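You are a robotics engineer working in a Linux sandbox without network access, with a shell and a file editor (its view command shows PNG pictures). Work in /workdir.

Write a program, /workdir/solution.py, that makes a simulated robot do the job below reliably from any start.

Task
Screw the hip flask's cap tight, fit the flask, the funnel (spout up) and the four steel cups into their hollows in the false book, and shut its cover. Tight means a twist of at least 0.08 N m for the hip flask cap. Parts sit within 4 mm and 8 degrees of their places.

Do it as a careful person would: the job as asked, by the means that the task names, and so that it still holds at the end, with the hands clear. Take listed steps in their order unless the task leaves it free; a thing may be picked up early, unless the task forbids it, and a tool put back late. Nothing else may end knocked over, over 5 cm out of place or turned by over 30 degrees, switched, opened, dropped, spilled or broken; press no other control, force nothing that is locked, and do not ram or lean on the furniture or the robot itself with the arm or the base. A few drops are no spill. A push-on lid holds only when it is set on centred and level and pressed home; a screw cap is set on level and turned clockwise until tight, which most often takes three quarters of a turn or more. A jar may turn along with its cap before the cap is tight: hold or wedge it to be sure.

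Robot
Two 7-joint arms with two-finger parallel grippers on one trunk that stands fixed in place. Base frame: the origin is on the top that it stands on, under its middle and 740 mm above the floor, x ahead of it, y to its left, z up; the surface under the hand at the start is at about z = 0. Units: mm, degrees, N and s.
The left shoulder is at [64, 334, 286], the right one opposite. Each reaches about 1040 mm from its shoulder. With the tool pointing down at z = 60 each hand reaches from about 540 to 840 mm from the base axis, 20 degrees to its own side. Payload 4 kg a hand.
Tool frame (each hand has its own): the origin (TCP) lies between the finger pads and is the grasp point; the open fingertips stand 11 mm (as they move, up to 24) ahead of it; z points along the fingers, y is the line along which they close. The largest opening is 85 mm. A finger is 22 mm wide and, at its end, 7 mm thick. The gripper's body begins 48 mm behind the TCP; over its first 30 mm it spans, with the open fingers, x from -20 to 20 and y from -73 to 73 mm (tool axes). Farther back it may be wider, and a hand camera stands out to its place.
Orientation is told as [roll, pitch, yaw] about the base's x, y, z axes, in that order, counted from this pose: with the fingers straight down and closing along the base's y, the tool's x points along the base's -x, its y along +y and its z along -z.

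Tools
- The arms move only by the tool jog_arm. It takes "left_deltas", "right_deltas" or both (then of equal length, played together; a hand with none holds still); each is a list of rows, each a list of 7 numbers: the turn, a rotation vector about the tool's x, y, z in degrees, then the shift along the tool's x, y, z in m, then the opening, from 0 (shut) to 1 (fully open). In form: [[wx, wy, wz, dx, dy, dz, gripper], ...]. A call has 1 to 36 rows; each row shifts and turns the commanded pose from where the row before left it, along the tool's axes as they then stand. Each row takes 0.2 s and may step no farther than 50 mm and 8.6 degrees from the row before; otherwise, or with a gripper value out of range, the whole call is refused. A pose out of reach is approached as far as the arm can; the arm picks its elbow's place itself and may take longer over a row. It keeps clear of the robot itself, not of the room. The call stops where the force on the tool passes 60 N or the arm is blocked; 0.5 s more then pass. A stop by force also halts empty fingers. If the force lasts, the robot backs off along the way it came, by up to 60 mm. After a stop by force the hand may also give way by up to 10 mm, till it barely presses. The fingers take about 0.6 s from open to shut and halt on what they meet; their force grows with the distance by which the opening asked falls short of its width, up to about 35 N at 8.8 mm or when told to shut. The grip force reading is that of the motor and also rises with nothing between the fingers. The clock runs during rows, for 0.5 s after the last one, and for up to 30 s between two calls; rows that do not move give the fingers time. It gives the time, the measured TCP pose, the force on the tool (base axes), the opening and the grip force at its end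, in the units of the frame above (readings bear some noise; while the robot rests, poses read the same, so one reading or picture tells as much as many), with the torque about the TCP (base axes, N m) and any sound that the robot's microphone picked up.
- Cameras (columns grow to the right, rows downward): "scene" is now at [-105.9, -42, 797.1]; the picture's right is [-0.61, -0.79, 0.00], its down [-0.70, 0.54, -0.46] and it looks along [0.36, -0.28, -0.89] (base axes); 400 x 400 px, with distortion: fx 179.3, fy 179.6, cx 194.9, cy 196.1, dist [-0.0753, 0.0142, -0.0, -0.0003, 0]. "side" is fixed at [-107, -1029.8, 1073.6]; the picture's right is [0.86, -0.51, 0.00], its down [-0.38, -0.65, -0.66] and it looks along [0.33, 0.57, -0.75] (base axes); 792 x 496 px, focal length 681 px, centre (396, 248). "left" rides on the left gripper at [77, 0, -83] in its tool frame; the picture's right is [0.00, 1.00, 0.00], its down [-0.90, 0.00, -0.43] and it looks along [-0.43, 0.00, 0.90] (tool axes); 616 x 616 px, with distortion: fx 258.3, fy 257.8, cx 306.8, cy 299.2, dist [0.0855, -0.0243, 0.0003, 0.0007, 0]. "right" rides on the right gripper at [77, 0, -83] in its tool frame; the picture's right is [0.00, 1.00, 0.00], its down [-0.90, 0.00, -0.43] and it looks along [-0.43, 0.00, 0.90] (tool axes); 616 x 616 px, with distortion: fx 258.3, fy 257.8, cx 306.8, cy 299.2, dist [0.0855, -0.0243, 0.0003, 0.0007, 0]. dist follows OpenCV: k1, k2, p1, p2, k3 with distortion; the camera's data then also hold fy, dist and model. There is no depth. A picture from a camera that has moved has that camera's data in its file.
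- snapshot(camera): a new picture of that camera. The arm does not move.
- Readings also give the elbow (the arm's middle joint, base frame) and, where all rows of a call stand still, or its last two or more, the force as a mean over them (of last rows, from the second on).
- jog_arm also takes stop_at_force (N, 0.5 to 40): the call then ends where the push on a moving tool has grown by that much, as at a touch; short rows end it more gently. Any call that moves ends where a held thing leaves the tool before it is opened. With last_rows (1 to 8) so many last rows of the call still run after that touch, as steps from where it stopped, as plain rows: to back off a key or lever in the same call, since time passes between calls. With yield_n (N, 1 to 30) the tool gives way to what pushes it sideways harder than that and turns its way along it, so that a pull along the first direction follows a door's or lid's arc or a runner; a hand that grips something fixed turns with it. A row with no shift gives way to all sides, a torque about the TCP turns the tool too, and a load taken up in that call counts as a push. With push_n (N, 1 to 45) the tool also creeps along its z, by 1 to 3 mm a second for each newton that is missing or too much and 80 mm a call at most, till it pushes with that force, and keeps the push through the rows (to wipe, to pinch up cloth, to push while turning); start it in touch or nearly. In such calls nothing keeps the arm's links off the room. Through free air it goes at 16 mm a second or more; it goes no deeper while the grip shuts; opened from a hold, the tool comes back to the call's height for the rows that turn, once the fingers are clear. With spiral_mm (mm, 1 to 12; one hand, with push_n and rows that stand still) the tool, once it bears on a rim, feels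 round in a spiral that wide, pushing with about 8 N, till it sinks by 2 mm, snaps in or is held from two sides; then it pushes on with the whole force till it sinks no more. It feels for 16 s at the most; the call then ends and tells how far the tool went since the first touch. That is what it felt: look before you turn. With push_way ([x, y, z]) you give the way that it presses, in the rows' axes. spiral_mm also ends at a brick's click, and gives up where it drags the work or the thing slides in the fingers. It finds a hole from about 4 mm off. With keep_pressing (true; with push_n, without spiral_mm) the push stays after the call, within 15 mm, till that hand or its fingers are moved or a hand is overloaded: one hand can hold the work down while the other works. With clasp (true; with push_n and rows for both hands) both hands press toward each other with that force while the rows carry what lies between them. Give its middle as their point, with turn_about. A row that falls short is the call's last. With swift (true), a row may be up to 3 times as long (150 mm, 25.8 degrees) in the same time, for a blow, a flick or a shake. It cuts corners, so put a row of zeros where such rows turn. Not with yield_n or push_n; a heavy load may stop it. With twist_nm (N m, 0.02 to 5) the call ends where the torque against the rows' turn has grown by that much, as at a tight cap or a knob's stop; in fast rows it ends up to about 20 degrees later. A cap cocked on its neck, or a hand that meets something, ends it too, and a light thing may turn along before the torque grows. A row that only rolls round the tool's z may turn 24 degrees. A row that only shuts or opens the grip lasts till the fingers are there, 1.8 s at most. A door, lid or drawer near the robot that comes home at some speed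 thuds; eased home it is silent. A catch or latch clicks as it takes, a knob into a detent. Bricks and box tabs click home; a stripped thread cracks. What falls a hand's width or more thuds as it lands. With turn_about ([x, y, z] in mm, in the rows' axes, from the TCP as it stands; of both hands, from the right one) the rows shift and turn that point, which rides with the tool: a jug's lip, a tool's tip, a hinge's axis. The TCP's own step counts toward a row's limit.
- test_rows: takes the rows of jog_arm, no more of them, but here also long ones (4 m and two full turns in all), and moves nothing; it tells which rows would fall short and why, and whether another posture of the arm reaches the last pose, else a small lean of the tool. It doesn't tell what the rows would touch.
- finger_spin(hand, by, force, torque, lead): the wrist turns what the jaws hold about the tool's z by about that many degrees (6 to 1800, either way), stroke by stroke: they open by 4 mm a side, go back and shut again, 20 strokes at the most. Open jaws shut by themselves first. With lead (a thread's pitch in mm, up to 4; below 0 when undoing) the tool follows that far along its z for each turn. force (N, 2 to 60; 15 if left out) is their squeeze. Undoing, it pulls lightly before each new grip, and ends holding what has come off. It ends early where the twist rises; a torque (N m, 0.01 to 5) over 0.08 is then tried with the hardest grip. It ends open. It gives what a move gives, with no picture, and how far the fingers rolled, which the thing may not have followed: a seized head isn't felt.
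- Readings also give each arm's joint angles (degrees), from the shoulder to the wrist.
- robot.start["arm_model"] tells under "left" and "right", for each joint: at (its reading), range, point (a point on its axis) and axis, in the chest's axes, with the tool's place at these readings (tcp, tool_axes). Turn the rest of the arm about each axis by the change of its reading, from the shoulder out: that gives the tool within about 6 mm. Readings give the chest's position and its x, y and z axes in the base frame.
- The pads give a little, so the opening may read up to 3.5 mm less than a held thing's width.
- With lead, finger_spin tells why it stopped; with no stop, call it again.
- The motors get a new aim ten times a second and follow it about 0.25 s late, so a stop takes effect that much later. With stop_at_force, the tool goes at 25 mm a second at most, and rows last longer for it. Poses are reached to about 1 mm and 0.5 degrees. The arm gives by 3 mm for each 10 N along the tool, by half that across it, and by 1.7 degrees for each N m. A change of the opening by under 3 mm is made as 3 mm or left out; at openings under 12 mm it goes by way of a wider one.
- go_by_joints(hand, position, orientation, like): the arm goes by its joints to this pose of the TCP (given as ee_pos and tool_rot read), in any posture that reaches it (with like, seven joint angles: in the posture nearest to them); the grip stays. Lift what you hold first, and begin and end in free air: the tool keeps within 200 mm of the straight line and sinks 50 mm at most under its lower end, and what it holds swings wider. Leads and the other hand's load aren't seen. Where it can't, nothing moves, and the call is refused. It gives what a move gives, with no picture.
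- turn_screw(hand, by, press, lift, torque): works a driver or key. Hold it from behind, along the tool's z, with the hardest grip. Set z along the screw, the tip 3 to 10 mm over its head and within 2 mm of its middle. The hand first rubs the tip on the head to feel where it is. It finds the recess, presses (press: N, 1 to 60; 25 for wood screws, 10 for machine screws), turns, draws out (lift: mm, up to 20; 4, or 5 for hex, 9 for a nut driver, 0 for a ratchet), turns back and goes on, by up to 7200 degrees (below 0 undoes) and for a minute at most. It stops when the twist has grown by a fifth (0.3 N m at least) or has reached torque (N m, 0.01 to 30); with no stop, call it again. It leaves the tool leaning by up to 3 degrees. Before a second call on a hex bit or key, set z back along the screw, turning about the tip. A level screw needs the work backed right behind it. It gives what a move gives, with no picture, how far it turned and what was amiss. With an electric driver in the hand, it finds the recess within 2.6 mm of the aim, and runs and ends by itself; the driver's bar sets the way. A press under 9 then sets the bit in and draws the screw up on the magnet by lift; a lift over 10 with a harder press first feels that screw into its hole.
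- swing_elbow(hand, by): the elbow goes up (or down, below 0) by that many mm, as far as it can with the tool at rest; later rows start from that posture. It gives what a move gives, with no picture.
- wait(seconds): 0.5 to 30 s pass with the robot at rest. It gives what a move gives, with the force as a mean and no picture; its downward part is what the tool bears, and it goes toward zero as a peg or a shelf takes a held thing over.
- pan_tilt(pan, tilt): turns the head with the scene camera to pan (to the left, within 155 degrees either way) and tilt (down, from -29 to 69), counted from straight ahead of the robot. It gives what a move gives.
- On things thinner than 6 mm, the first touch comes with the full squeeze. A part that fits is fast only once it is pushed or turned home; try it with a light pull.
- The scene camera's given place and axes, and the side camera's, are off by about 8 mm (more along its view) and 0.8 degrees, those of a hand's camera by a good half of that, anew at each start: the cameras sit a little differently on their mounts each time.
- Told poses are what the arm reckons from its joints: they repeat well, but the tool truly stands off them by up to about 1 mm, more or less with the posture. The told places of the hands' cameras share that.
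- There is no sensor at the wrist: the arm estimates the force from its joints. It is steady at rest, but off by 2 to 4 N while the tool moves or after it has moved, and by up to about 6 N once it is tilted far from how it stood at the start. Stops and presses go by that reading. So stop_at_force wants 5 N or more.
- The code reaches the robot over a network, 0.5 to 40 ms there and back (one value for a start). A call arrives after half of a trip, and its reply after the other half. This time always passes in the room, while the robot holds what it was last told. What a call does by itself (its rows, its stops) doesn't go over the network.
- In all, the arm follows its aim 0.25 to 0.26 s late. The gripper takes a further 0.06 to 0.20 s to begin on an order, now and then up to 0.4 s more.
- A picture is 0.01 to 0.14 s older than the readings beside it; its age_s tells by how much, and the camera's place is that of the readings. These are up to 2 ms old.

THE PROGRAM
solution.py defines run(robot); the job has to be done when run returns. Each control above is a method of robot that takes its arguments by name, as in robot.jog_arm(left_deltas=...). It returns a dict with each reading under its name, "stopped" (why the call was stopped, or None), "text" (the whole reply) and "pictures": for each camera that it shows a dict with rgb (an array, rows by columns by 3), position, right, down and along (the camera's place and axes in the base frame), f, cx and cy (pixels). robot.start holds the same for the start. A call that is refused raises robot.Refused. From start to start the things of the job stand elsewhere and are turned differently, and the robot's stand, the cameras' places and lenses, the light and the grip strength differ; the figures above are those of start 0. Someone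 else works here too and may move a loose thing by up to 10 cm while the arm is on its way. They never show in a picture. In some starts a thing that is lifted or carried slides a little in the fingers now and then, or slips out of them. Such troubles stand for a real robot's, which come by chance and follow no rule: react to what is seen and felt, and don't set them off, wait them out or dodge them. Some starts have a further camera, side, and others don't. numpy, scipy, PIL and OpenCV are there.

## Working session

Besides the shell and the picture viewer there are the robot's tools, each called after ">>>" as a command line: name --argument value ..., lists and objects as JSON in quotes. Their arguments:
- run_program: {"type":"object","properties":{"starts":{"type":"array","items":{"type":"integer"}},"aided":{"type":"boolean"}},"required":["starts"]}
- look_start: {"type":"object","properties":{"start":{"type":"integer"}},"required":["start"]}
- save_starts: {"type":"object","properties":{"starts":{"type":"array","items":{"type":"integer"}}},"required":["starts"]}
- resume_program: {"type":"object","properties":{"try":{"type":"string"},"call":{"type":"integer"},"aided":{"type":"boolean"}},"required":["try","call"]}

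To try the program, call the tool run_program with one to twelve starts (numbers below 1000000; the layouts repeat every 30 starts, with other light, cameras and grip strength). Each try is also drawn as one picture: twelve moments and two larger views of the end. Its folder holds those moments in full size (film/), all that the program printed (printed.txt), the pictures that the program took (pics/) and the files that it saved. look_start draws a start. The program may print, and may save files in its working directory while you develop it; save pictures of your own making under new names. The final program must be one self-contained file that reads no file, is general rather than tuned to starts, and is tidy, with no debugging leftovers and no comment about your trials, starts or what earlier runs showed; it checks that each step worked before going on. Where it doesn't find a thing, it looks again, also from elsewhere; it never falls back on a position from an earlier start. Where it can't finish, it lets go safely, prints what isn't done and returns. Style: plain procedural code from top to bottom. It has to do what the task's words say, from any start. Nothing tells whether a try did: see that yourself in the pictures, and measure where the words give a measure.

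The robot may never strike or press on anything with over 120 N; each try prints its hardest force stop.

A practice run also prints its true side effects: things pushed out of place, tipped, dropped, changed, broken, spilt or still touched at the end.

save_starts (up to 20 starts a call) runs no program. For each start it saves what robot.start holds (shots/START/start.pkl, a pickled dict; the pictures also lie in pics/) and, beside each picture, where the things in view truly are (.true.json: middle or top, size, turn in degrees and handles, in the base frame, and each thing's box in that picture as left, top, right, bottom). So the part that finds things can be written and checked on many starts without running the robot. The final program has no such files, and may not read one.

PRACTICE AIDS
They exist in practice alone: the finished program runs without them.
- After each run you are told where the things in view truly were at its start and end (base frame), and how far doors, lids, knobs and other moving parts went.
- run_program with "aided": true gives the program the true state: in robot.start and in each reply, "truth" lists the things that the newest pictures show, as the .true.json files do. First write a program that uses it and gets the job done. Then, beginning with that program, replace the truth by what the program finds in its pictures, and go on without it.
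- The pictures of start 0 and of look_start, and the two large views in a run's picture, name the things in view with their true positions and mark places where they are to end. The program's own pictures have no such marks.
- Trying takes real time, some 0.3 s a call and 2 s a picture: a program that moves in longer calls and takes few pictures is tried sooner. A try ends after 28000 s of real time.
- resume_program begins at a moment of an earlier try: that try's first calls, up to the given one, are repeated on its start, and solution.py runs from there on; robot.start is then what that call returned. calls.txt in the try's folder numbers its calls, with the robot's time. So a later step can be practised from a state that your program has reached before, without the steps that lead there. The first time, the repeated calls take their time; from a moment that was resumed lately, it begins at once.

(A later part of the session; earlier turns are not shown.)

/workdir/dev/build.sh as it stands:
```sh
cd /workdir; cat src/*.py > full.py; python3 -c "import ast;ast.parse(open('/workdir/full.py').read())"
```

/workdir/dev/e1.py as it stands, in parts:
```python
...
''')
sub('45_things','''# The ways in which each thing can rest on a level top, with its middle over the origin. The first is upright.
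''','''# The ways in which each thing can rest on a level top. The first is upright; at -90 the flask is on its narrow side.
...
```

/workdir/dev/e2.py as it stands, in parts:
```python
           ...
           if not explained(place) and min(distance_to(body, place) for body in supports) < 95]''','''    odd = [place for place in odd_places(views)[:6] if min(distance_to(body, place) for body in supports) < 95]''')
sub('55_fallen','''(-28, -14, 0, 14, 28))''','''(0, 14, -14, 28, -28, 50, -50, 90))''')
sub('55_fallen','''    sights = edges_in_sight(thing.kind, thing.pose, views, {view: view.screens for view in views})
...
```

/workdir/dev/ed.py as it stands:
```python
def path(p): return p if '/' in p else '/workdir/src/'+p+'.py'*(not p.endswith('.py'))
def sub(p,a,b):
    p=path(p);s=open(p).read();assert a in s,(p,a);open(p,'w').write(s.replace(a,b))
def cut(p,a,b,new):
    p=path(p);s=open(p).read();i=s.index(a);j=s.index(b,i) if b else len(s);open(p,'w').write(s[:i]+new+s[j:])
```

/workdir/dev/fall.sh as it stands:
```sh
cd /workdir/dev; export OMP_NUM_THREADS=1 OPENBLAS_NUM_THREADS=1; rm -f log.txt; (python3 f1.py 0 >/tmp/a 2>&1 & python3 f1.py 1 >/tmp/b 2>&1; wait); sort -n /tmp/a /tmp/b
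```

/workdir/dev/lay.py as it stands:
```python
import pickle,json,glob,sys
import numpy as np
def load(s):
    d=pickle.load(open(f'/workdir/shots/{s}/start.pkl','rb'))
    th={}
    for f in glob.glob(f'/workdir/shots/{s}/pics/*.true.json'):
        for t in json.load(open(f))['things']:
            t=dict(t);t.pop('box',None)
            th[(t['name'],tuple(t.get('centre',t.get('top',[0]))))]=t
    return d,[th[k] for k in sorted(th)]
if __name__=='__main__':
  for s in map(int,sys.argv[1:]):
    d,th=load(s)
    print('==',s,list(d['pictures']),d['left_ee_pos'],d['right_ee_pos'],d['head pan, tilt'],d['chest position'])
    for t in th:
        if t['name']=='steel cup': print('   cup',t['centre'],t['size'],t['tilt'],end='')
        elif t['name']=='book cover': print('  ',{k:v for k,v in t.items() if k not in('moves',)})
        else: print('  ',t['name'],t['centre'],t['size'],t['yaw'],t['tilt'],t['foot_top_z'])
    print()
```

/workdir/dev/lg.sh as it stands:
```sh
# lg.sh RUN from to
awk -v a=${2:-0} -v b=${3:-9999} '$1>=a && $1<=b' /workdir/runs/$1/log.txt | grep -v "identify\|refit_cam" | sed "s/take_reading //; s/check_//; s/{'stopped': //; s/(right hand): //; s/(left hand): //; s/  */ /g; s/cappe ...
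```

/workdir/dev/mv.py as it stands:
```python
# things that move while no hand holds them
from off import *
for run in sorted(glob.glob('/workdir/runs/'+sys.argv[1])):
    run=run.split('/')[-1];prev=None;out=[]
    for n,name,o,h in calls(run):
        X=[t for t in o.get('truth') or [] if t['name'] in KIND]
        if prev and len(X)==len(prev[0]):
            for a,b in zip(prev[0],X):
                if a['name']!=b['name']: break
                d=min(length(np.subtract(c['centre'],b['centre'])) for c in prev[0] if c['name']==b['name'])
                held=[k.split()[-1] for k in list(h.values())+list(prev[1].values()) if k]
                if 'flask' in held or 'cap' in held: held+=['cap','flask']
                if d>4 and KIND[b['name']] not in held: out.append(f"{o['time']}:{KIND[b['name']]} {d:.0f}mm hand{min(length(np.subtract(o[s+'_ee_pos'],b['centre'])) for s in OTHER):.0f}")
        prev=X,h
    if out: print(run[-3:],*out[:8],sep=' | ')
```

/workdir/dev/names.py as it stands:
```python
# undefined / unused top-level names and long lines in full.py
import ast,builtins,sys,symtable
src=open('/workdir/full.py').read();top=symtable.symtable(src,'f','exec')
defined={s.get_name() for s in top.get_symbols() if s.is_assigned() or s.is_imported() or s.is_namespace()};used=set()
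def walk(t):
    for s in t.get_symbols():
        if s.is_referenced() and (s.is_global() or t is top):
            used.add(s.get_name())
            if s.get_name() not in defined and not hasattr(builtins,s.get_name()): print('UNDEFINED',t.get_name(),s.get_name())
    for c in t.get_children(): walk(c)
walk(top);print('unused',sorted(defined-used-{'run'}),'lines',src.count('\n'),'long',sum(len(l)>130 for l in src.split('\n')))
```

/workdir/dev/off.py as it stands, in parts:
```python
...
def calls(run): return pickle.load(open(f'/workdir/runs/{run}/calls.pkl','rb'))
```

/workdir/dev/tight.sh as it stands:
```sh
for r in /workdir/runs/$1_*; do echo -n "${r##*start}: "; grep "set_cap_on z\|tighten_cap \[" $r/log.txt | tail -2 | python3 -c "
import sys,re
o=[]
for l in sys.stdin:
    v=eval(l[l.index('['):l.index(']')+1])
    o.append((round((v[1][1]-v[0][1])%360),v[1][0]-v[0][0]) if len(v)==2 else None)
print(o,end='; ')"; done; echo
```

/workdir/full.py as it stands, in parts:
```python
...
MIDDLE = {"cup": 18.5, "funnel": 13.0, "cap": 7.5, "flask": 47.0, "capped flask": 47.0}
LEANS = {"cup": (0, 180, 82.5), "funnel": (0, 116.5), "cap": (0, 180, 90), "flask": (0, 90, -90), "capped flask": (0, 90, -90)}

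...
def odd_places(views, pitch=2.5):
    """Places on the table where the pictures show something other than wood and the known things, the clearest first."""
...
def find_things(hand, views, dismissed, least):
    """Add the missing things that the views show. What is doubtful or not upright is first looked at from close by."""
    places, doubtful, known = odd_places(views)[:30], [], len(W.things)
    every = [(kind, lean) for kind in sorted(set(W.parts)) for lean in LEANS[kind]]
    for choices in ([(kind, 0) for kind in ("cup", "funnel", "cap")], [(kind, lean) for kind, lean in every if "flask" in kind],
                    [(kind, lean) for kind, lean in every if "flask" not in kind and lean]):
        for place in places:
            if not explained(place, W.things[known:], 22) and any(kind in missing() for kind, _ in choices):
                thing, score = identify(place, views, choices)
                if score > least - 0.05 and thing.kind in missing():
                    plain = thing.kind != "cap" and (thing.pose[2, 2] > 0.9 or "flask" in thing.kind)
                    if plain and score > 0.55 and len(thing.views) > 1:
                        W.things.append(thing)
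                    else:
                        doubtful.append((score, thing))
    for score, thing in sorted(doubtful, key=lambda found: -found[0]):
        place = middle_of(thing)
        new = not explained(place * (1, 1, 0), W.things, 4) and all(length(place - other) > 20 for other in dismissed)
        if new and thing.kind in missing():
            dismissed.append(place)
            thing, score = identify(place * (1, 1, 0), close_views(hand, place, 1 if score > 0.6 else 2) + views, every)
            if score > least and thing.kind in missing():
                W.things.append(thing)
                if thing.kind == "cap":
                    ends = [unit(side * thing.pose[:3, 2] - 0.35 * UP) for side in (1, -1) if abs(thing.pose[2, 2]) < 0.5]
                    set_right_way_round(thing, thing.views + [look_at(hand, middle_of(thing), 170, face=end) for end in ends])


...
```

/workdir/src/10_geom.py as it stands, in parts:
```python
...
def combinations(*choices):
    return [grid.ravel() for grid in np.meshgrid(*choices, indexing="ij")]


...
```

View /workdir/v/a.png

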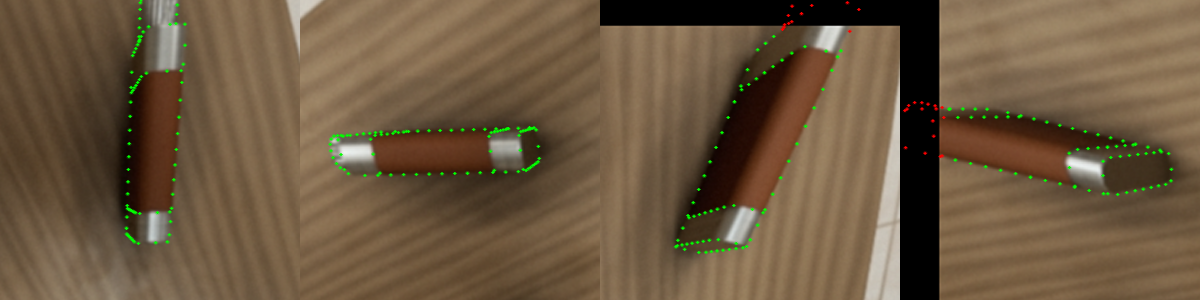

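```bash
cd /workdir/dev && python - <<'E'
from ed import *
sub('60_look','odd_places(views)[:30]','odd_places(views)[:40]')
sub('45_things','''LEANS = {"cup": (0, 180, 82.5), "funnel": (0, 116.5), "cap": (0, 180, 90), "flask"''','''LEANS = {"cup": (0, 180, 82.5), "funnel": (0, 116.5), "cap": (0, 180, 90), "flask"''')
E
sh build.sh; python names.py; awk 'length>130' ../full.py; timeout 570 sh fall.sh > /tmp/fall.txt; cut -c1-110 /tmp/fall.txt; cat ../solution.py
```

```text
unused [] lines 2416 long 1
        yaw, lean, roll = combinations(np.arange(0, 180, 10), (0, 54, 66, 78, 90, 102, 114, 126), (0, 14, -14, 28, -28, 50, -50, 90))
0 363s cpu46 MB135 RF-15 Rc0 RG0 M35]-75w20 RG70 RG96 cov91.0 RN-45 Ru-15 Ru-15 Lu-15 cov150.0 Ru-30 cov3.5 ok
1 281s cpu41 MB139 Rc-15 Rc0 RG0 M35]-75w58 RG70 RN-15 Ru-15 Ru-15 Ru-45 cov91.0 Ru-15 cov3.5 ok
2 352s cpu37 MB147 Rc0 RG0 M35]-75w20 RG78 RN-15 Ru-15 Ru-15 Ru-30 cov91.0 Lu-45 Lu-15 cov3.5 ok
3 255s cpu18 MB139 RF15 Rc0 RG0 M70]-75w20 RG84 RN0 Ru15 Ru-15 Ru-15 Ru-30 cov3.5 ok
4 299s cpu25 MB147 RF84 Rc0 RG0 M70]-75w58 RG84 RN0 Ru0 Ru0 Ru-30 cov91.0 Ru-45 Ru0 cov3.5 ok
5 241s cpu17 MB141 Rc0 RG0 M70]-75w20 RG84 RN0 Ru-15 Ru-15 Ru-15 Ru-15 cov3.5 ok
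6 278s cpu31 MB147 Rc0 RG0 M35]-75w58 ~4 RG84 RN0 Ru0 Ru0 Ru-30 cov91.0 Ru-30 Ru0 cov3.5 ok
7 330s cpu55 MB141 Rc90 Rc60 RF84 Rc0 RG0 M35]-75w20 ~4 ~NOWAY ~3 RG84 RN0 Ru0 Ru15 Ru-15 Ru-45 cov3.5 ok
8 250s cpu16 MB147 Rc0 RG0 M35]-75w20 ~5 ~3 RG78 RN0 Ru0 Ru0 Ru-30 Ru-45 Ru0 cov3.5 ok
9 240s cpu17 MB141 Rc0 RG0 M35]-75w20 RG84 RN0 Ru0 Ru-15 Ru-15 Ru-30 cov3.5 ok
10 323s cpu19 MB147 Rc0 RG0 M35]-75w20 LG84 RN-45 Ru-15 Ru-15 Ru-15 cov91.0 Ru-15 cov3.5 ok
11 256s cpu27 MB141 Rc0 RG0 M35]-75w20 RG84 RN-15 Ru-15 Ru-15 Ru-30 cov91.0 Ru-15 cov3.5 ok
12 250s cpu14 MB147 Rc0 RG0 M70]-75w58 RG78 RN0 Ru-15 Ru-15 Ru-15 Ru-30 cov3.5 ok
13 236s cpu17 MB141 Rc0 RG0 M70]-75w20 RG84 RN0 Ru0 Ru-15 Ru-15 Ru-30 cov3.5 ok
14 267s cpu33 MB147 Lc0 LG0 M35]-75w20 LG84 LN15 Lu0 Lu-15 Lu-15 cov91.0 Ru0 ~4 cov3.5 ok
15 336s cpu19 MB141 RF-45 ~3 Lc0 ~3 LG0 M35]-75w20 LG84 RN-15 Ru-15 Ru-30 Ru-30 ~3 Lu-15 ~4 cov91.0 cov3.5 cov
16 297s cpu24 MB147 Rc0 RG0 M35]-75w20 RG84 cov91.0 RN-15 Ru0 Ru-15 Ru0 Ru-30 Ru0 cov3.5 ok
17 236s cpu19 MB141 Rc0 RG0 M70]-75w20 RG84 RN-30 Ru-15 Ru-15 Ru-15 Ru-15 cov3.5 ok
18 268s cpu37 MB147 Rc-15 Rc0 RG0 M35]-75w58 ~3 ~NOWAY ~NOWAY ~NOWAY ~3 RG78 RN0 Ru0 Ru-15 Ru-15 Ru-30 cov3.5 
19 265s cpu22 MB146 RF-45 Rc0 RG0 M70]-75w58 RG84 RN-15 Ru-15 Ru-15 Ru-15 Ru-45 cov3.5 ok
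20 226s cpu15 MB147 Rc0 RG0 M70]-75w20 RG84 RN-15 Ru-15 Ru-15 Ru-30 Ru-45 cov3.5 ok
21 317s cpu37 MB146 Rc0 RG0 M35]-75w20 RG78 RN0 Ru15 Ru-15 Ru-15 cov91.0 Lu0 ~5 cov3.5 ok
22 235s cpu16 MB147 Rc0 RG0 M70]-75w20 RG78 RN0 Ru0 Ru0 Ru-15 Ru-30 cov3.5 ok
23 293s cpu21 MB146 Rc0 RG0 M35]-75w20 RG84 RN-15 Ru0 Ru0 Ru-15 Lu-15 cov3.5 ok
24 277s cpu37 MB147 Rc0 RG0 M35]-75w20 RG78 RN0 Ru0 Ru-15 cov91.0 Ru-15 Ru-45 Ru-15 cov3.5 ok
25 259s cpu18 MB146 Rc0 RG0 M35]-75w20 ~4 RG84 RN-30 Ru-15 Ru-15 Ru-15 Ru-30 cov3.5 ok
26 254s cpu26 MB147 Rc-30 Rc0 RG0 M70]-75w20 RG84 RN0 Ru-15 Ru-15 Ru-30 Ru-45 cov3.5 ok
27 306s cpu30 MB146 Rc0 RG0 M35]-75w58 RG78 RN-15 Ru0 Ru0 Ru-30 cov91.0 Lu15 ~3 cov3.5 ok
28 277s cpu19 MB147 RF-30 Rc0 RG0 M70]-75w20 RG78 RN0 Ru-15 Ru-30 Ru-15 ~3 Ru-30 cov3.5 ok
29 299s cpu23 MB146 cov91.0 Rc0 RG0 M35]-75w58 cov150.0 RG84 RN-15 Ru-15 Ru-15 Ru-30 Ru-45 cov3.5 ok
import sys; sys.path.insert(0,'/workdir/dev')
from rec import *
def run(robot): guarded(full.run,robot)
```

```bash
cd /workdir/dev && python - <<'E'
from ed import *
sub('55_fallen','''        yaw, lean, roll = combinations(np.arange(0, 180, 10), (0, 54, 66, 78, 90, 102, 114, 126), (0, 14, -14, 28, -28, 50, -50, 90))''',
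'''        yaw, lean, roll = combinations(range(0, 180, 10), (0, *range(54, 127, 12)), (0, 14, -14, 28, -28, 50, -50, 90))''')
E
sh build.sh; python names.py; grep -vc "ok" /tmp/fall.txt
```

```text
unused [] lines 2416 long 0
0
```

>>> run_program --starts '[136,138,139,144,145,146,147,148,149,150,151,152]' --aided true

```text
start 136: the program ran to its end; ended at 802 s after 473 calls; force stops 0; side effects: none; picture: runs/038_start136/film.png
truly, at the start (base frame, mm): false book middle [366.0, -401.0, 24.0], turned 32.0 degrees; hip flask middle [584.0, -520.0, 53.0], turned 32.0 degrees; steel cup middle [500.0, -564.0, 18.0], turned 92.0 degrees; steel cup middle [244.0, -130.0, 18.0], turned -85.0 degrees; steel cup middle [5.0, -246.0, 18.0], turned 10.0 degrees; hip flask cap middle [500.0, -643.0, 8.0], turned -143.0 degrees; book cover middle [224.0, -490.0, 94.0], turned to 150.0 degrees (shut 0.0, open 150.0)
truly, at the end (base frame, mm): false book middle [368.0, -399.0, 24.0], turned 32.0 degrees; hip flask middle [361.0, -447.0, 16.0], turned 31.0 degrees; steel cup middle [421.0, -399.0, 24.0], turned 34.0 degrees; steel cup middle [364.0, -307.0, 24.0], turned -143.0 degrees; steel cup middle [449.0, -445.0, 24.0], turned 27.0 degrees; hip flask cap middle [335.0, -403.0, 16.0], turned 31.0 degrees
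truly, parts that move: book cover turns from 0 (shut) to 150 (open) degrees: 150 at the start, -0 to 150 on the way, -0 at the end
At 345 s: the capped flask has slipped out of the fingers.
The job is done.
real 1415 sim 802.0 MB 396

start 138: the program ran to its end; ended at 596 s after 378 calls; force stops 0; side effects: none; picture: runs/038_start138/film.png
truly, at the start (base frame, mm): false book middle [343.0, -354.0, 24.0], turned -52.0 degrees; hip flask middle [533.0, -412.0, 53.0], turned -84.0 degrees; small steel funnel middle [331.0, -594.0, 19.0], turned -75.0 degrees; steel cup middle [490.0, -598.0, 18.0], turned 74.0 degrees; steel cup middle [413.0, -657.0, 18.0], turned 23.0 degrees; steel cup middle [-37.0, -229.0, 18.0], turned -139.0 degrees; steel cup middle [101.0, -143.0, 18.0], turned -49.0 degrees; hip flask cap middle [182.0, -496.0, 8.0], turned -131.0 degrees; book cover middle [239.0, -223.0, 94.0], turned to 150.0 degrees (shut 0.0, open 150.0)
truly, at the end (base frame, mm): false book middle [345.0, -357.0, 24.0], turned -53.0 degrees; hip flask middle [296.0, -355.0, 16.0], turned 127.0 degrees; small steel funnel middle [387.0, -286.0, 25.0], turned -22.0 degrees; steel cup middle [395.0, -377.0, 24.0], turned 157.0 degrees; steel cup middle [352.0, -410.0, 24.0], turned 45.0 degrees; steel cup middle [309.0, -442.0, 24.0], turned 154.0 degrees; steel cup middle [437.0, -343.0, 24.0], turned -86.0 degrees; hip flask cap middle [337.0, -325.0, 16.0], turned -53.0 degrees
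truly, parts that move: book cover turns from 0 (shut) to 150 (open) degrees: 150 at the start, -0 to 150 on the way, -0 at the end
At 338 s: the capped flask has slid in the fingers.
The job is done.
real 1074 sim 596.1 MB 318

start 139: the program ran to its end; ended at 561 s after 328 calls; force stops 0; side effects: none; picture: runs/038_start139/film.png
truly, at the start (base frame, mm): false book middle [381.0, -234.0, 24.0], turned 173.0 degrees; hip flask middle [152.0, -365.0, 53.0], turned 83.0 degrees; small steel funnel middle [226.0, -414.0, 19.0], turned 13.0 degrees; steel cup middle [298.0, -449.0, 18.0], turned -3.0 degrees; steel cup middle [479.0, -560.0, 18.0], turned 36.0 degrees; steel cup middle [-12.0, -267.0, 18.0], turned -29.0 degrees; steel cup middle [163.0, -98.0, 18.0], turned -147.0 degrees; hip flask cap middle [346.0, -658.0, 8.0], turned 80.0 degrees; book cover middle [548.0, -253.0, 94.0], turned to 150.0 degrees (shut 0.0, open 150.0)
truly, at the end (base frame, mm): false book middle [378.0, -234.0, 24.0], turned 174.0 degrees; hip flask middle [412.0, -200.0, 16.0], turned -6.0 degrees; small steel funnel middle [400.0, -312.0, 25.0], turned -7.0 degrees; steel cup middle [330.0, -256.0, 24.0], turned -9.0 degrees; steel cup middle [336.0, -203.0, 24.0], turned 92.0 degrees; steel cup middle [324.0, -310.0, 24.0], turned -128.0 degrees; steel cup middle [341.0, -148.0, 24.0], turned -95.0 degrees; hip flask cap middle [407.0, -251.0, 16.0], turned 174.0 degrees
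truly, parts that move: book cover turns from 0 (shut) to 150 (open) degrees: 150 at the start, -0 to 150 on the way, -0 at the end
At 381 s: the cup has slid in the fingers.
The job is done.
real 985 sim 560.6 MB 309

start 144: the program ran to its end; ended at 527 s after 330 calls; force stops 0; side effects: none; picture: runs/038_start144/film.png
truly, at the start (base frame, mm): false book middle [332.0, -419.0, 24.0], turned -60.0 degrees; hip flask middle [433.0, -642.0, 53.0], turned -147.0 degrees; small steel funnel middle [473.0, -467.0, 19.0], turned 174.0 degrees; steel cup middle [575.0, -689.0, 18.0], turned -64.0 degrees; steel cup middle [462.0, -737.0, 18.0], turned 13.0 degrees; steel cup middle [255.0, -201.0, 18.0], turned 105.0 degrees; steel cup middle [136.0, -274.0, 18.0], turned -119.0 degrees; hip flask cap middle [585.0, -598.0, 8.0], turned -171.0 degrees; book cover middle [248.0, -273.0, 94.0], turned to 150.0 degrees (shut 0.0, open 150.0)
truly, at the end (base frame, mm): false book middle [334.0, -423.0, 24.0], turned -60.0 degrees; hip flask middle [288.0, -415.0, 16.0], turned 121.0 degrees; small steel funnel middle [384.0, -359.0, 25.0], turned -159.0 degrees; steel cup middle [334.0, -476.0, 24.0], turned 41.0 degrees; steel cup middle [381.0, -450.0, 24.0], turned 73.0 degrees; steel cup middle [427.0, -422.0, 24.0], turned 110.0 degrees; steel cup middle [287.0, -503.0, 24.0], turned -149.0 degrees; hip flask cap middle [331.0, -390.0, 16.0], turned 121.0 degrees
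truly, parts that move: book cover turns from 0 (shut) to 150 (open) degrees: 150 at the start, -0 to 150 on the way, -0 at the end
The job is done.
real 975 sim 527.4 MB 312

start 145: the program ran to its end; ended at 844 s after 505 calls; force stops 0; side effects: none; picture: runs/038_start145/film.png
truly, at the start (base frame, mm): false book middle [296.0, -274.0, 24.0], turned 142.0 degrees; hip flask middle [579.0, -653.0, 53.0], turned -92.0 degrees; small steel funnel middle [449.0, -497.0, 19.0], turned -142.0 degrees; steel cup middle [443.0, -724.0, 18.0], turned -42.0 degrees; steel cup middle [310.0, -645.0, 18.0], turned -103.0 degrees; steel cup middle [55.0, -225.0, 18.0], turned -12.0 degrees; steel cup middle [122.0, -149.0, 18.0], turned 23.0 degrees; hip flask cap middle [547.0, -550.0, 8.0], turned -52.0 degrees; book cover middle [428.0, -378.0, 94.0], turned to 150.0 degrees (shut 0.0, open 150.0)
truly, at the end (base frame, mm): false book middle [293.0, -273.0, 24.0], turned 142.0 degrees; hip flask middle [339.0, -263.0, 16.0], turned -37.0 degrees; small steel funnel middle [271.0, -352.0, 25.0], turned -79.0 degrees; steel cup middle [274.0, -223.0, 24.0], turned -104.0 degrees; steel cup middle [240.0, -267.0, 24.0], turned -126.0 degrees; steel cup middle [208.0, -308.0, 24.0], turned -73.0 degrees; steel cup middle [307.0, -181.0, 24.0], turned 18.0 degrees; hip flask cap middle [309.0, -303.0, 16.0], turned 143.0 degrees
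truly, parts that move: book cover turns from 0 (shut) to 150 (open) degrees: 150 at the start, -0 to 150 on the way, -0 at the end
At 342 s: the cap did not come to lie between the fingers.
At 498 s: the capped flask has slipped out of the fingers.
The job is done.
real 1592 sim 843.8 MB 414

start 146: the program ran to its end; ended at 518 s after 317 calls; force stops 0; side effects: none; picture: runs/038_start146/film.png
truly, at the start (base frame, mm): false book middle [386.0, -358.0, 24.0], turned 160.0 degrees; hip flask middle [500.0, -661.0, 53.0], turned 66.0 degrees; small steel funnel middle [288.0, -543.0, 19.0], turned -2.0 degrees; steel cup middle [496.0, -760.0, 18.0], turned -25.0 degrees; steel cup middle [400.0, -728.0, 18.0], turned -115.0 degrees; steel cup middle [149.0, -308.0, 18.0], turned 72.0 degrees; steel cup middle [51.0, -225.0, 18.0], turned -89.0 degrees; hip flask cap middle [114.0, -443.0, 8.0], turned -152.0 degrees; book cover middle [544.0, -416.0, 94.0], turned to 150.0 degrees (shut 0.0, open 150.0)
truly, at the end (base frame, mm): false book middle [386.0, -359.0, 24.0], turned 160.0 degrees; hip flask middle [427.0, -334.0, 16.0], turned 159.0 degrees; small steel funnel middle [388.0, -441.0, 25.0], turned -7.0 degrees; steel cup middle [335.0, -369.0, 24.0], turned 105.0 degrees; steel cup middle [353.0, -317.0, 24.0], turned 59.0 degrees; steel cup middle [371.0, -267.0, 24.0], turned -8.0 degrees; steel cup middle [315.0, -420.0, 24.0], turned -140.0 degrees; hip flask cap middle [409.0, -382.0, 16.0], turned 159.0 degrees
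truly, parts that move: book cover turns from 0 (shut) to 150 (open) degrees: 150 at the start, -0 to 150 on the way, -0 at the end
The job is done.
real 943 sim 517.7 MB 310

start 147: the program ran to its end; ended at 601 s after 344 calls; force stops 0; side effects: none; picture: runs/038_start147/film.png
truly, at the start (base frame, mm): false book middle [373.0, -325.0, 24.0], turned -61.0 degrees; hip flask middle [571.0, -615.0, 53.0], turned -54.0 degrees; small steel funnel middle [160.0, -471.0, 19.0], turned -107.0 degrees; steel cup middle [401.0, -724.0, 18.0], turned -136.0 degrees; steel cup middle [477.0, -716.0, 18.0], turned -144.0 degrees; steel cup middle [21.0, -175.0, 18.0], turned -164.0 degrees; steel cup middle [115.0, -196.0, 18.0], turned 72.0 degrees; hip flask cap middle [303.0, -573.0, 8.0], turned -125.0 degrees; book cover middle [291.0, -178.0, 94.0], turned to 150.0 degrees (shut 0.0, open 150.0)
truly, at the end (base frame, mm): false book middle [373.0, -325.0, 24.0], turned -61.0 degrees; hip flask middle [327.0, -316.0, 16.0], turned 119.0 degrees; small steel funnel middle [424.0, -261.0, 25.0], turned -153.0 degrees; steel cup middle [372.0, -378.0, 24.0], turned -48.0 degrees; steel cup middle [420.0, -352.0, 24.0], turned -55.0 degrees; steel cup middle [324.0, -404.0, 24.0], turned -136.0 degrees; steel cup middle [467.0, -326.0, 24.0], turned 102.0 degrees; hip flask cap middle [371.0, -291.0, 16.0], turned 119.0 degrees
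truly, parts that move: book cover turns from 0 (shut) to 150 (open) degrees: 150 at the start, -0 to 150 on the way, -0 at the end
The job is done.
real 1036 sim 600.8 MB 313

start 148: the program ran to its end; ended at 700 s after 405 calls; force stops 0; side effects: none; picture: runs/038_start148/film.png
truly, at the start (base frame, mm): false book middle [336.0, -378.0, 24.0], turned -178.0 degrees; hip flask middle [91.0, -445.0, 53.0], turned 118.0 degrees; small steel funnel middle [297.0, -608.0, 19.0], turned -148.0 degrees; steel cup middle [446.0, -672.0, 18.0], turned -127.0 degrees; steel cup middle [541.0, -511.0, 18.0], turned -18.0 degrees; steel cup middle [-25.0, -282.0, 18.0], turned -175.0 degrees; steel cup middle [68.0, -159.0, 18.0], turned 34.0 degrees; hip flask cap middle [481.0, -580.0, 8.0], turned -140.0 degrees; book cover middle [504.0, -372.0, 94.0], turned to 150.0 degrees (shut 0.0, open 150.0)
truly, at the end (base frame, mm): false book middle [334.0, -377.0, 24.0], turned -178.0 degrees; hip flask middle [363.0, -339.0, 16.0], turned -178.0 degrees; small steel funnel middle [366.0, -453.0, 25.0], turned -86.0 degrees; steel cup middle [289.0, -405.0, 24.0], turned 56.0 degrees; steel cup middle [288.0, -352.0, 24.0], turned 59.0 degrees; steel cup middle [286.0, -298.0, 24.0], turned 7.0 degrees; steel cup middle [289.0, -460.0, 24.0], turned -126.0 degrees; hip flask cap middle [364.0, -390.0, 16.0], turned -178.0 degrees
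truly, parts that move: book cover turns from 0 (shut) to 150 (open) degrees: 150 at the start, -0 to 150 on the way, -0 at the end
At 230 s: the cap did not come to lie between the fingers.
The job is done.
real 1350 sim 700.0 MB 386

start 149: the program ran to its end; ended at 1896 s after 1561 calls; force stops 0; side effects: none; picture: runs/038_start149/film.png
truly, at the start (base frame, mm): false book middle [316.0, -356.0, 24.0], turned 136.0 degrees; hip flask middle [431.0, -742.0, 53.0], turned -129.0 degrees; small steel funnel middle [310.0, -614.0, 19.0], turned -7.0 degrees; steel cup middle [534.0, -738.0, 18.0], turned 146.0 degrees; steel cup middle [408.0, -689.0, 18.0], turned 31.0 degrees; steel cup middle [86.0, -418.0, 18.0], turned 23.0 degrees; steel cup middle [196.0, -264.0, 18.0], turned -133.0 degrees; book cover middle [437.0, -473.0, 94.0], turned to 150.0 degrees (shut 0.0, open 150.0)
truly, at the end (base frame, mm): false book middle [316.0, -356.0, 24.0], turned 136.0 degrees; hip flask middle [603.0, -186.0, 53.0], turned -180.0 degrees; small steel funnel middle [310.0, -614.0, 19.0], turned -7.0 degrees; steel cup middle [534.0, -738.0, 18.0], turned 146.0 degrees; steel cup middle [408.0, -689.0, 18.0], turned 31.0 degrees; steel cup middle [86.0, -418.0, 18.0], turned 23.0 degrees; steel cup middle [196.0, -264.0, 18.0], turned -133.0 degrees; right binocular barrel middle [-318.0, 245.0, 57.0], turned -33.0 degrees
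truly, parts that move: book cover turns from 0 (shut) to 150 (open) degrees: 150 at the start, 91.2 to 150 on the way, 91.2 at the end
At 161 s: the cap has slid in the fingers.
At 573 s: the capped flask does not get any nearer to its place.
At 797 s: the capped flask does not get any nearer to its place.
At 964 s: the capped flask has slipped out of the fingers.
At 1199 s: the capped flask does not get any nearer to its place.
At 1426 s: the capped flask does not get any nearer to its place.
At 1648 s: the capped flask does not get any nearer to its place.
At 1887 s: the capped flask does not get any nearer to its place.
Not done: a cup is not in its hollow; a cup is not in its hollow; a cup is not in its hollow; a funnel is not in its hollow; a cup is not in its hollow; a capped flask is not in its hollow; the cover is not shut.
real 2685 sim 1896.3 MB 666

start 150: the program ran to its end; ended at 918 s after 552 calls; force stops 0; side effects: none; picture: runs/038_start150/film.png
truly, at the start (base frame, mm): false book middle [253.0, -363.0, 24.0], turned 132.0 degrees; hip flask middle [402.0, -581.0, 53.0], turned 138.0 degrees; steel cup middle [380.0, -655.0, 18.0], turned -179.0 degrees; steel cup middle [510.0, -587.0, 18.0], turned 32.0 degrees; steel cup middle [32.0, -166.0, 18.0], turned -54.0 degrees; steel cup middle [218.0, -184.0, 18.0], turned -63.0 degrees; hip flask cap middle [452.0, -644.0, 8.0], turned 30.0 degrees; book cover middle [365.0, -488.0, 94.0], turned to 150.0 degrees (shut 0.0, open 150.0)
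truly, at the end (base frame, mm): false book middle [252.0, -362.0, 24.0], turned 132.0 degrees; hip flask middle [299.0, -360.0, 16.0], turned 132.0 degrees; steel cup middle [282.0, -274.0, 24.0], turned -150.0 degrees; steel cup middle [242.0, -310.0, 24.0], turned -2.0 degrees; steel cup middle [201.0, -346.0, 24.0], turned -85.0 degrees; steel cup middle [160.0, -382.0, 24.0], turned -173.0 degrees; hip flask cap middle [262.0, -394.0, 16.0], turned 132.0 degrees
truly, parts that move: book cover turns from 0 (shut) to 150 (open) degrees: 150 at the start, -0 to 150 on the way, -0 at the end
At 146 s: the flask has slipped out of the fingers.
At 500 s: the cup did not come to lie between the fingers.
At 618 s: the cup has slipped out of the fingers.
At 725 s: the cup has slipped out of the fingers.
The job is done.
real 1422 sim 917.6 MB 337

start 151: the program ran to its end; ended at 706 s after 400 calls; force stops 0; side effects: none; picture: runs/038_start151/film.png
truly, at the start (base frame, mm): false book middle [263.0, -226.0, 24.0], turned -43.0 degrees; hip flask middle [300.0, -461.0, 53.0], turned 120.0 degrees; small steel funnel middle [458.0, -560.0, 19.0], turned -47.0 degrees; steel cup middle [448.0, -724.0, 18.0], turned 81.0 degrees; steel cup middle [343.0, -545.0, 18.0], turned -164.0 degrees; steel cup middle [-20.0, -225.0, 18.0], turned -172.0 degrees; steel cup middle [38.0, -149.0, 18.0], turned -93.0 degrees; hip flask cap middle [196.0, -526.0, 8.0], turned 129.0 degrees; book cover middle [140.0, -111.0, 94.0], turned to 150.0 degrees (shut 0.0, open 150.0)
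truly, at the end (base frame, mm): false book middle [265.0, -227.0, 24.0], turned -44.0 degrees; hip flask middle [218.0, -233.0, 16.0], turned 136.0 degrees; small steel funnel middle [296.0, -151.0, 25.0], turned -106.0 degrees; steel cup middle [280.0, -279.0, 24.0], turned 37.0 degrees; steel cup middle [318.0, -239.0, 24.0], turned 92.0 degrees; steel cup middle [243.0, -318.0, 24.0], turned 114.0 degrees; steel cup middle [355.0, -200.0, 24.0], turned -103.0 degrees; hip flask cap middle [253.0, -196.0, 16.0], turned -44.0 degrees
truly, parts that move: book cover turns from 0 (shut) to 150 (open) degrees: 150 at the start, -0 to 150 on the way, -0 at the end
At 190 s: the cap has slipped out of the fingers.
The job is done.
real 1156 sim 706.0 MB 325

start 152: the program ran to its end; ended at 776 s after 417 calls; force stops 0; side effects: none; picture: runs/038_start152/film.png
truly, at the start (base frame, mm): false book middle [252.0, -166.0, 24.0], turned -48.0 degrees; hip flask middle [275.0, -371.0, 53.0], turned -154.0 degrees; small steel funnel middle [222.0, -527.0, 19.0], turned 127.0 degrees; steel cup middle [357.0, -511.0, 18.0], turned 84.0 degrees; steel cup middle [374.0, -331.0, 18.0], turned -147.0 degrees; steel cup middle [-10.0, -210.0, 18.0], turned 1.0 degrees; hip flask cap middle [369.0, -435.0, 8.0], turned 154.0 degrees; book cover middle [138.0, -42.0, 94.0], turned to 150.0 degrees (shut 0.0, open 150.0)
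truly, at the end (base frame, mm): false book middle [251.0, -167.0, 24.0], turned -48.0 degrees; hip flask middle [204.0, -169.0, 16.0], turned 133.0 degrees; small steel funnel middle [287.0, -94.0, 25.0], turned 92.0 degrees; steel cup middle [302.0, -182.0, 24.0], turned 37.0 degrees; steel cup middle [263.0, -219.0, 24.0], turned -150.0 degrees; steel cup middle [221.0, -256.0, 24.0], turned -62.0 degrees; hip flask cap middle [241.0, -135.0, 16.0], turned -47.0 degrees
truly, parts that move: book cover turns from 0 (shut) to 150 (open) degrees: 150 at the start, -0 to 150 on the way, -0 at the end
The job is done.
real 1307 sim 775.8 MB 417
```

```bash
cd /workdir && sh dev/lg.sh 038_start149 140 520 | grep -v "swing_elbow\|go_by_joints\| held \|resting\|FORCE" | head -50; for s in "145 300 345" "148 200 232" "150 480 502"; do set -- $s; echo == $1; sh dev/lg.sh 038_start$1 $2 $3 | grep -v "swing_elbow\|go_by_joints"; done; cd dev; python mv.py '038_*'; sh tight.sh 038
```

```text
152.3 take right cap tilt 0 w 18.4
161.2 set_cap_on TROUBLE the cap has slid in the fingers [0.66, 0.65]
161.2 start_cap TROUBLE the cap has slid in the fingers [0.66, 0.65]
162.3 back_off 
175.5 set_down right [ 570 -575 0] (18s)
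182.8 take right cap tilt 0 w 18.4
196.0 set_cap_on z98.9 [(53.0, -129.0), (124.0, 73.0)] (29s)
207.5 take right G tilt 0 w 18.4
207.5 start_cap [0.1, 0.53] (77s)
207.5 meeting [ 605 -469 35] tilt -75 w20 (6s)
247.2 take left G tilt -75 w 20.0
286.9 right [604.6, -469.3, 158.3] {'fingers rolled': '120.0', 'strokes': '2'} 
305.2 right [604.2, -469.6, 157.6] {'fingers rolled': '120.0', 'strokes': '2'} 
323.4 right [604.3, -469.6, 157.5] 'the twist at the wrist rose to the torque asked for', 'fingers rolled': '18.0', 'strokes': '2'} 
326.9 take right G tilt 0 w 18.4
330.7 tighten_cap [(87.0, 105.0), (137.0, -53.0)] (193s)
330.7 PLAN G [ 604 -467 34] right tilt 0 w18.5 cost 52 cover 90 final False to [ 603 -186 0] (2s)
330.7 detour NOWAY [-43.8 72. 64.4 50. -40.8 146.8] [-150. 0.1 100.3 0. 79.5 90. ] (8s)
330.7 detour NOWAY [-43.8 72. 64.4 50. -40.8 146.8] [135. 0.1 100.3 0. 79.5 90. ] (10s)
330.7 detour NOWAY [-43.8 72. 64.4 50. -40.8 146.8] [135. 0.1 100.3 -0. 79.5 -90. ] (7s)
330.7 detour NOWAY [-43.8 72. 64.4 50. -40.8 146.8] [150. 0.1 100.3 0. 79.5 90. ] (6s)
330.7 detour 6 [-43.8 72. 64.4 50. -40.8 146.8] [150. -17.6 114.4 0. 83.2 90. ] (2s)
378.9 PLAN G [ 604 -467 34] right tilt 0 w18.5 cost 52 cover 90 final False to [ 603 -186 0] 
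391.5 set_down right [ 603 -186 0] (19s)
391.5 PLAN G [ 604 -186 0] right tilt 0 w58 cost 52 cover 90 final False to [ 603 -186 0] (10s)
405.3 take right G tilt 0 w 58.0
417.1 set_down right [ 603 -186 0] (15s)
417.1 PLAN G [ 603 -187 0] right tilt 0 w58 cost 52 cover 90 final False to [ 603 -186 0] (8s)
427.6 take right G tilt 0 w 58.0
439.2 set_down right [ 603 -186 0] (14s)
439.2 PLAN G [ 603 -187 0] right tilt 0 w58 cost 52 cover 90 final False to [ 603 -186 0] (14s)
449.7 take right G tilt 0 w 58.0
461.4 set_down right [ 603 -186 0] (14s)
461.4 PLAN G [ 603 -186 0] right tilt 0 w58 cost 52 cover 90 final False to [ 603 -186 0] (8s)
472.9 take right G tilt 0 w 58.0
484.5 set_down right [ 603 -186 0] (14s)
484.5 PLAN G [ 603 -187 0] right tilt 0 w58 cost 52 cover 90 final False to [ 603 -186 0] (5s)
494.9 take right G tilt 0 w 58.0
506.8 set_down right [ 603 -186 0] (16s)
506.8 PLAN G [ 603 -187 0] right tilt 0 w58 cost 52 cover 90 final False to [ 603 -186 0] (4s)
517.2 take right G tilt 0 w 58.0
== 145
324.1 find_things missing [] pics 40 (124s)
333.6 resting cap [0.68, 0.6] err[ 0.1 1.2 -0.5] tilt 0/0 
341.6 set_cap_on TROUBLE the cap did not come to lie between the fingers [0.68, 0.6]
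341.6 start_cap TROUBLE the cap did not come to lie between the fingers [0.68, 0.6]
341.6 back_off 
== 148
200.7 take right flask tilt -30 w 20.0
202.4 held 0.58 w20.0 [-1.4 0.1 -0. -0.3] err[ 0.2 0.5 -0.2] tilt 0/0 pic25 
207.2 held 0.61 w20.0 [-1.2 0.2 0.2 -0.3] err[-0.1 0.1 -0. ] tilt 0/0 pic26 
209.8 held 0.58 w20.0 [-1.1 0.4 -0. -0.3] err[0.2 0.7 0.5] tilt 0/0 pic27 
212.4 right [382.2, -601.0, 96.0] 'row 8 FORCE'} 
215.9 resting flask [0.6, 0.6] err[0.6 1.5 0. ] tilt 0/0 
215.9 set_down right [ 389 -595 0] (20s)
221.7 resting cap [0.65, 0.68] err[ 0.4 0.3 -0.5] tilt 0/0 
230.1 set_cap_on TROUBLE the cap did not come to lie between the fingers [0.65, 0.68]
230.1 start_cap TROUBLE the cap did not come to lie between the fingers [0.65, 0.68]
230.1 back_off 
== 150
483.4 set_down right [ 216 -436 6] (29s)
483.4 PLAN cup [ 509 -587 0] right tilt -15 w37 cost 6 cover 91 final True to [ 242 -311 6] 
492.1 resting cup [0.73, 0.64] err[-0.4 -0.1 0.5] tilt 0/0 
500.2 back_off 
145 | 334.9:cap 59mm hand76 | 336.9:cap 18mm hand78
148 | 223.2:cap 97mm hand108
136: [(47, 70.0), (47, 51.0)]; 138: [(123, 70.0), (123, 51.0)]; 139: [(144, 70.0), (145, 51.0)]; 144: [(24, 71.0), (24, 51.0)]; 145: [(156, 70.0), (156, 51.0)]; 146: [(273, 70.0), (274, 51.0)]; 147: [(82, 70.0), (83, 50.0)]; 148: [(277, 70.0), (278, 51.0)]; 149: [(202, 71.0), (202, 50.0)]; 150: [(53, 71.0), (54, 51.0)]; 151: [(182, 70.0), (182, 51.0)]; 152: [(178, 70.0), (179, 51.0)]; 
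```

```bash
cd /workdir/dev && python - <<'E'
from off import *
for n,name,o,h in calls('038_start150'):
    if 490<o['time']<530: print(n,name,o['time'],o['right_ee_pos'],o['right_width'],o['right_finger_force'],o['right_wrist_force'],o['stopped'],[(t['centre'],t['tilt']) for t in o.get('truth') or [] if t['name']=='steel cup' and t['centre'][0]>400])
E
sh lg.sh 038_start150 500 760 | grep -v "swing_elbow\|go_by_joints\| held \|FORCE"
```

```text
257 jog_arm 492.1 [521.0, -567.8, 116.0] 51.1 0.1 [0.7, -0.8, -0.1] None [([510.0, -587.0, 18.0], 0)]
260 jog_arm 493.3 [515.6, -576.5, 79.5] 51.1 0.1 [1.8, 0.4, 1.1] None [([500.0, -524.0, 18.0], 0)]
261 jog_arm 495.2 [511.1, -584.3, 47.3] 51.1 0.1 [0.8, -0.1, -0.1] None [([500.0, -522.0, 18.0], 0)]
262 jog_arm 496.5 [511.6, -584.1, 47.5] 27.2 0.1 [1.3, 0.6, -0.2] None [([500.0, -522.0, 18.0], 0)]
263 jog_arm 497.8 [511.6, -584.1, 47.5] 51.1 0.1 [1.3, 0.6, -0.2] None [([500.0, -522.0, 18.0], 0)]
264 jog_arm 498.9 [514.3, -579.2, 67.5] 51.1 0.0 [0.9, 0.6, -1.7] None [([500.0, -522.0, 18.0], 0)]
265 jog_arm 500.2 [520.8, -568.1, 115.9] 51.1 0.1 [1.6, 0.1, -1.0] None [([500.0, -522.0, 18.0], 0)]
267 jog_arm 502.0 [510.5, -589.2, 230.8] 51.1 0.1 [1.1, -0.1, 0.6] None [([500.0, -522.0, 18.0], 0)]
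270 jog_arm 504.3 [428.5, -696.7, 230.3] 51.1 0.0 [2.0, -0.3, -0.6] None [([500.0, -522.0, 18.0], 0)]
273 jog_arm 506.1 [511.0, -588.3, 230.3] 51.1 0.1 [0.6, 0.0, -0.1] None [([500.0, -522.0, 18.0], 0)]
275 jog_arm 509.7 [510.8, -588.6, 230.0] 51.1 0.1 [0.6, 0.0, -0.2] None [([500.0, -522.0, 18.0], 0)]
277 jog_arm 511.6 [520.2, -516.7, 115.5] 51.1 0.0 [1.2, 0.3, -0.5] None [([500.0, -522.0, 18.0], 0)]
280 jog_arm 512.8 [511.0, -519.7, 78.1] 51.1 0.1 [1.1, 0.3, -0.5] None [([500.0, -522.0, 18.0], 0)]
281 jog_arm 514.7 [502.9, -523.1, 48.0] 51.1 0.1 [0.4, 1.7, 1.1] None [([500.0, -522.0, 18.0], 0)]
282 jog_arm 515.6 [502.9, -523.0, 48.3] 51.1 0.0 [0.5, 1.6, 1.1] None [([500.0, -522.0, 18.0], 0)]
283 jog_arm 516.5 [502.1, -522.0, 47.2] 51.1 0.1 [1.6, 0.5, 0.6] None [([500.0, -522.0, 18.0], 0)]
284 jog_arm 517.4 [503.2, -522.4, 48.2] 51.1 0.0 [1.4, 0.4, -1.2] None [([500.0, -522.0, 18.0], 0)]
285 jog_arm 518.7 [503.2, -522.4, 48.2] 36.7 24.4 [1.4, 0.3, -1.0] None [([500.0, -523.0, 18.0], 0)]
286 jog_arm 520.4 [503.4, -523.1, 103.3] 36.7 24.1 [1.1, 0.7, -0.8] None [([500.0, -524.0, 74.0], 0)]
289 jog_arm 526.0 [246.2, -311.7, 110.2] 36.4 23.9 [1.0, 0.7, -0.2] None []
291 jog_arm 528.5 [246.2, -311.2, 72.3] 36.4 23.9 [1.3, 0.8, 0.2] None []
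500.2 back_off 
506.1 find_things missing [] pics 51 
506.1 PLAN cup [ 499 -523 0] right tilt -15 w37 cost 6 cover 91 final True to [ 242 -311 6] 
511.6 resting cup [0.66, 0.67] err[-0.2 -1.2 0.5] tilt 0/0 
518.7 take right cup tilt -15 w 36.7
537.7 set_down right [ 242 -311 6] (24s)
537.7 PLAN cup [ 379 -655 0] right tilt -15 w37 cost 8 cover 91 final True to [ 283 -275 6] 
546.7 resting cup [0.66, 0.71] err[ 0. -0.9 0.5] tilt 0/0 
551.2 take right cup tilt -15 w 36.4
558.6 SLIDE cup [-0.4 0.2 0.1 -6.4] down [0.2 0.1 1. ] w 36.4
568.3 set_down right [ 283 -275 6] (23s)
568.3 PLAN cup [ 218 -184 0] left tilt -15 w37 cost 24 cover 91 final True to [ 202 -347 6] 
578.9 PLAN cup [ 218 -184 0] left tilt -15 w37 cost 16 cover 91 final True to [ 202 -347 6] 
609.3 resting cup [0.76, 0.79] err[ 0.1 -0.6 0.5] tilt 0/0 
613.8 take left cup tilt -15 w 36.7
618.0 TROUBLE the cup has slipped out of the fingers [0.71, 0.75]
618.0 set_down TROUBLE the cup has slipped out of the fingers [0.71, 0.75]
618.0 back_off 
649.6 find_things missing [] pics 69 (13s)
649.6 PLAN cup [ 32 -166 0] left tilt 15 w37 cost 17 cover 91 final True to [ 201 -345 6] 
661.8 PLAN cup [ 32 -166 0] left tilt 0 w37 cost 7 cover 91 final True to [ 201 -345 6] 
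667.4 resting cup [0.61, 0.61] err[-0.2 -0.9 0.5] tilt 0/0 
672.6 take left cup tilt 0 w 36.7
674.3 detour 5 [-93.3 38. 92.6 -0. 49.4 -78.3] [-78. 63.4 37. -0.3 78.9 -29.9] 
684.7 SLIDE cup [-0.1 -0.2 0.3 -4.1] down [-0. -0. 1.] w 36.4
695.3 set_down left [ 201 -345 6] (26s)
695.3 PLAN cup [ 177 -218 13] left tilt 135 w33 cost 75 cover 91 final False to [ 484 -210 13] 
697.5 detour 5 [-76.9 61.1 39.8 -2.4 77.2 -28.5] [-55.2 47.1 131.4 48.1 -51.5 -1.4] 
709.8 resting cup [0.55, 0.64] err[-0.3 -0. -0. ] tilt 82/82 
716.9 take left cup tilt 135 w 34.0
724.8 TROUBLE the cup has slipped out of the fingers [0.36, 0.51]
724.8 set_down TROUBLE the cup has slipped out of the fingers [0.36, 0.51]
724.8 back_off 
756.8 find_things missing [] pics 80 (12s)
756.8 PLAN cup [ 531 -277 37] right tilt 135 w33 cost 75 cover 91 final False to [ 573 -241 13] 
```

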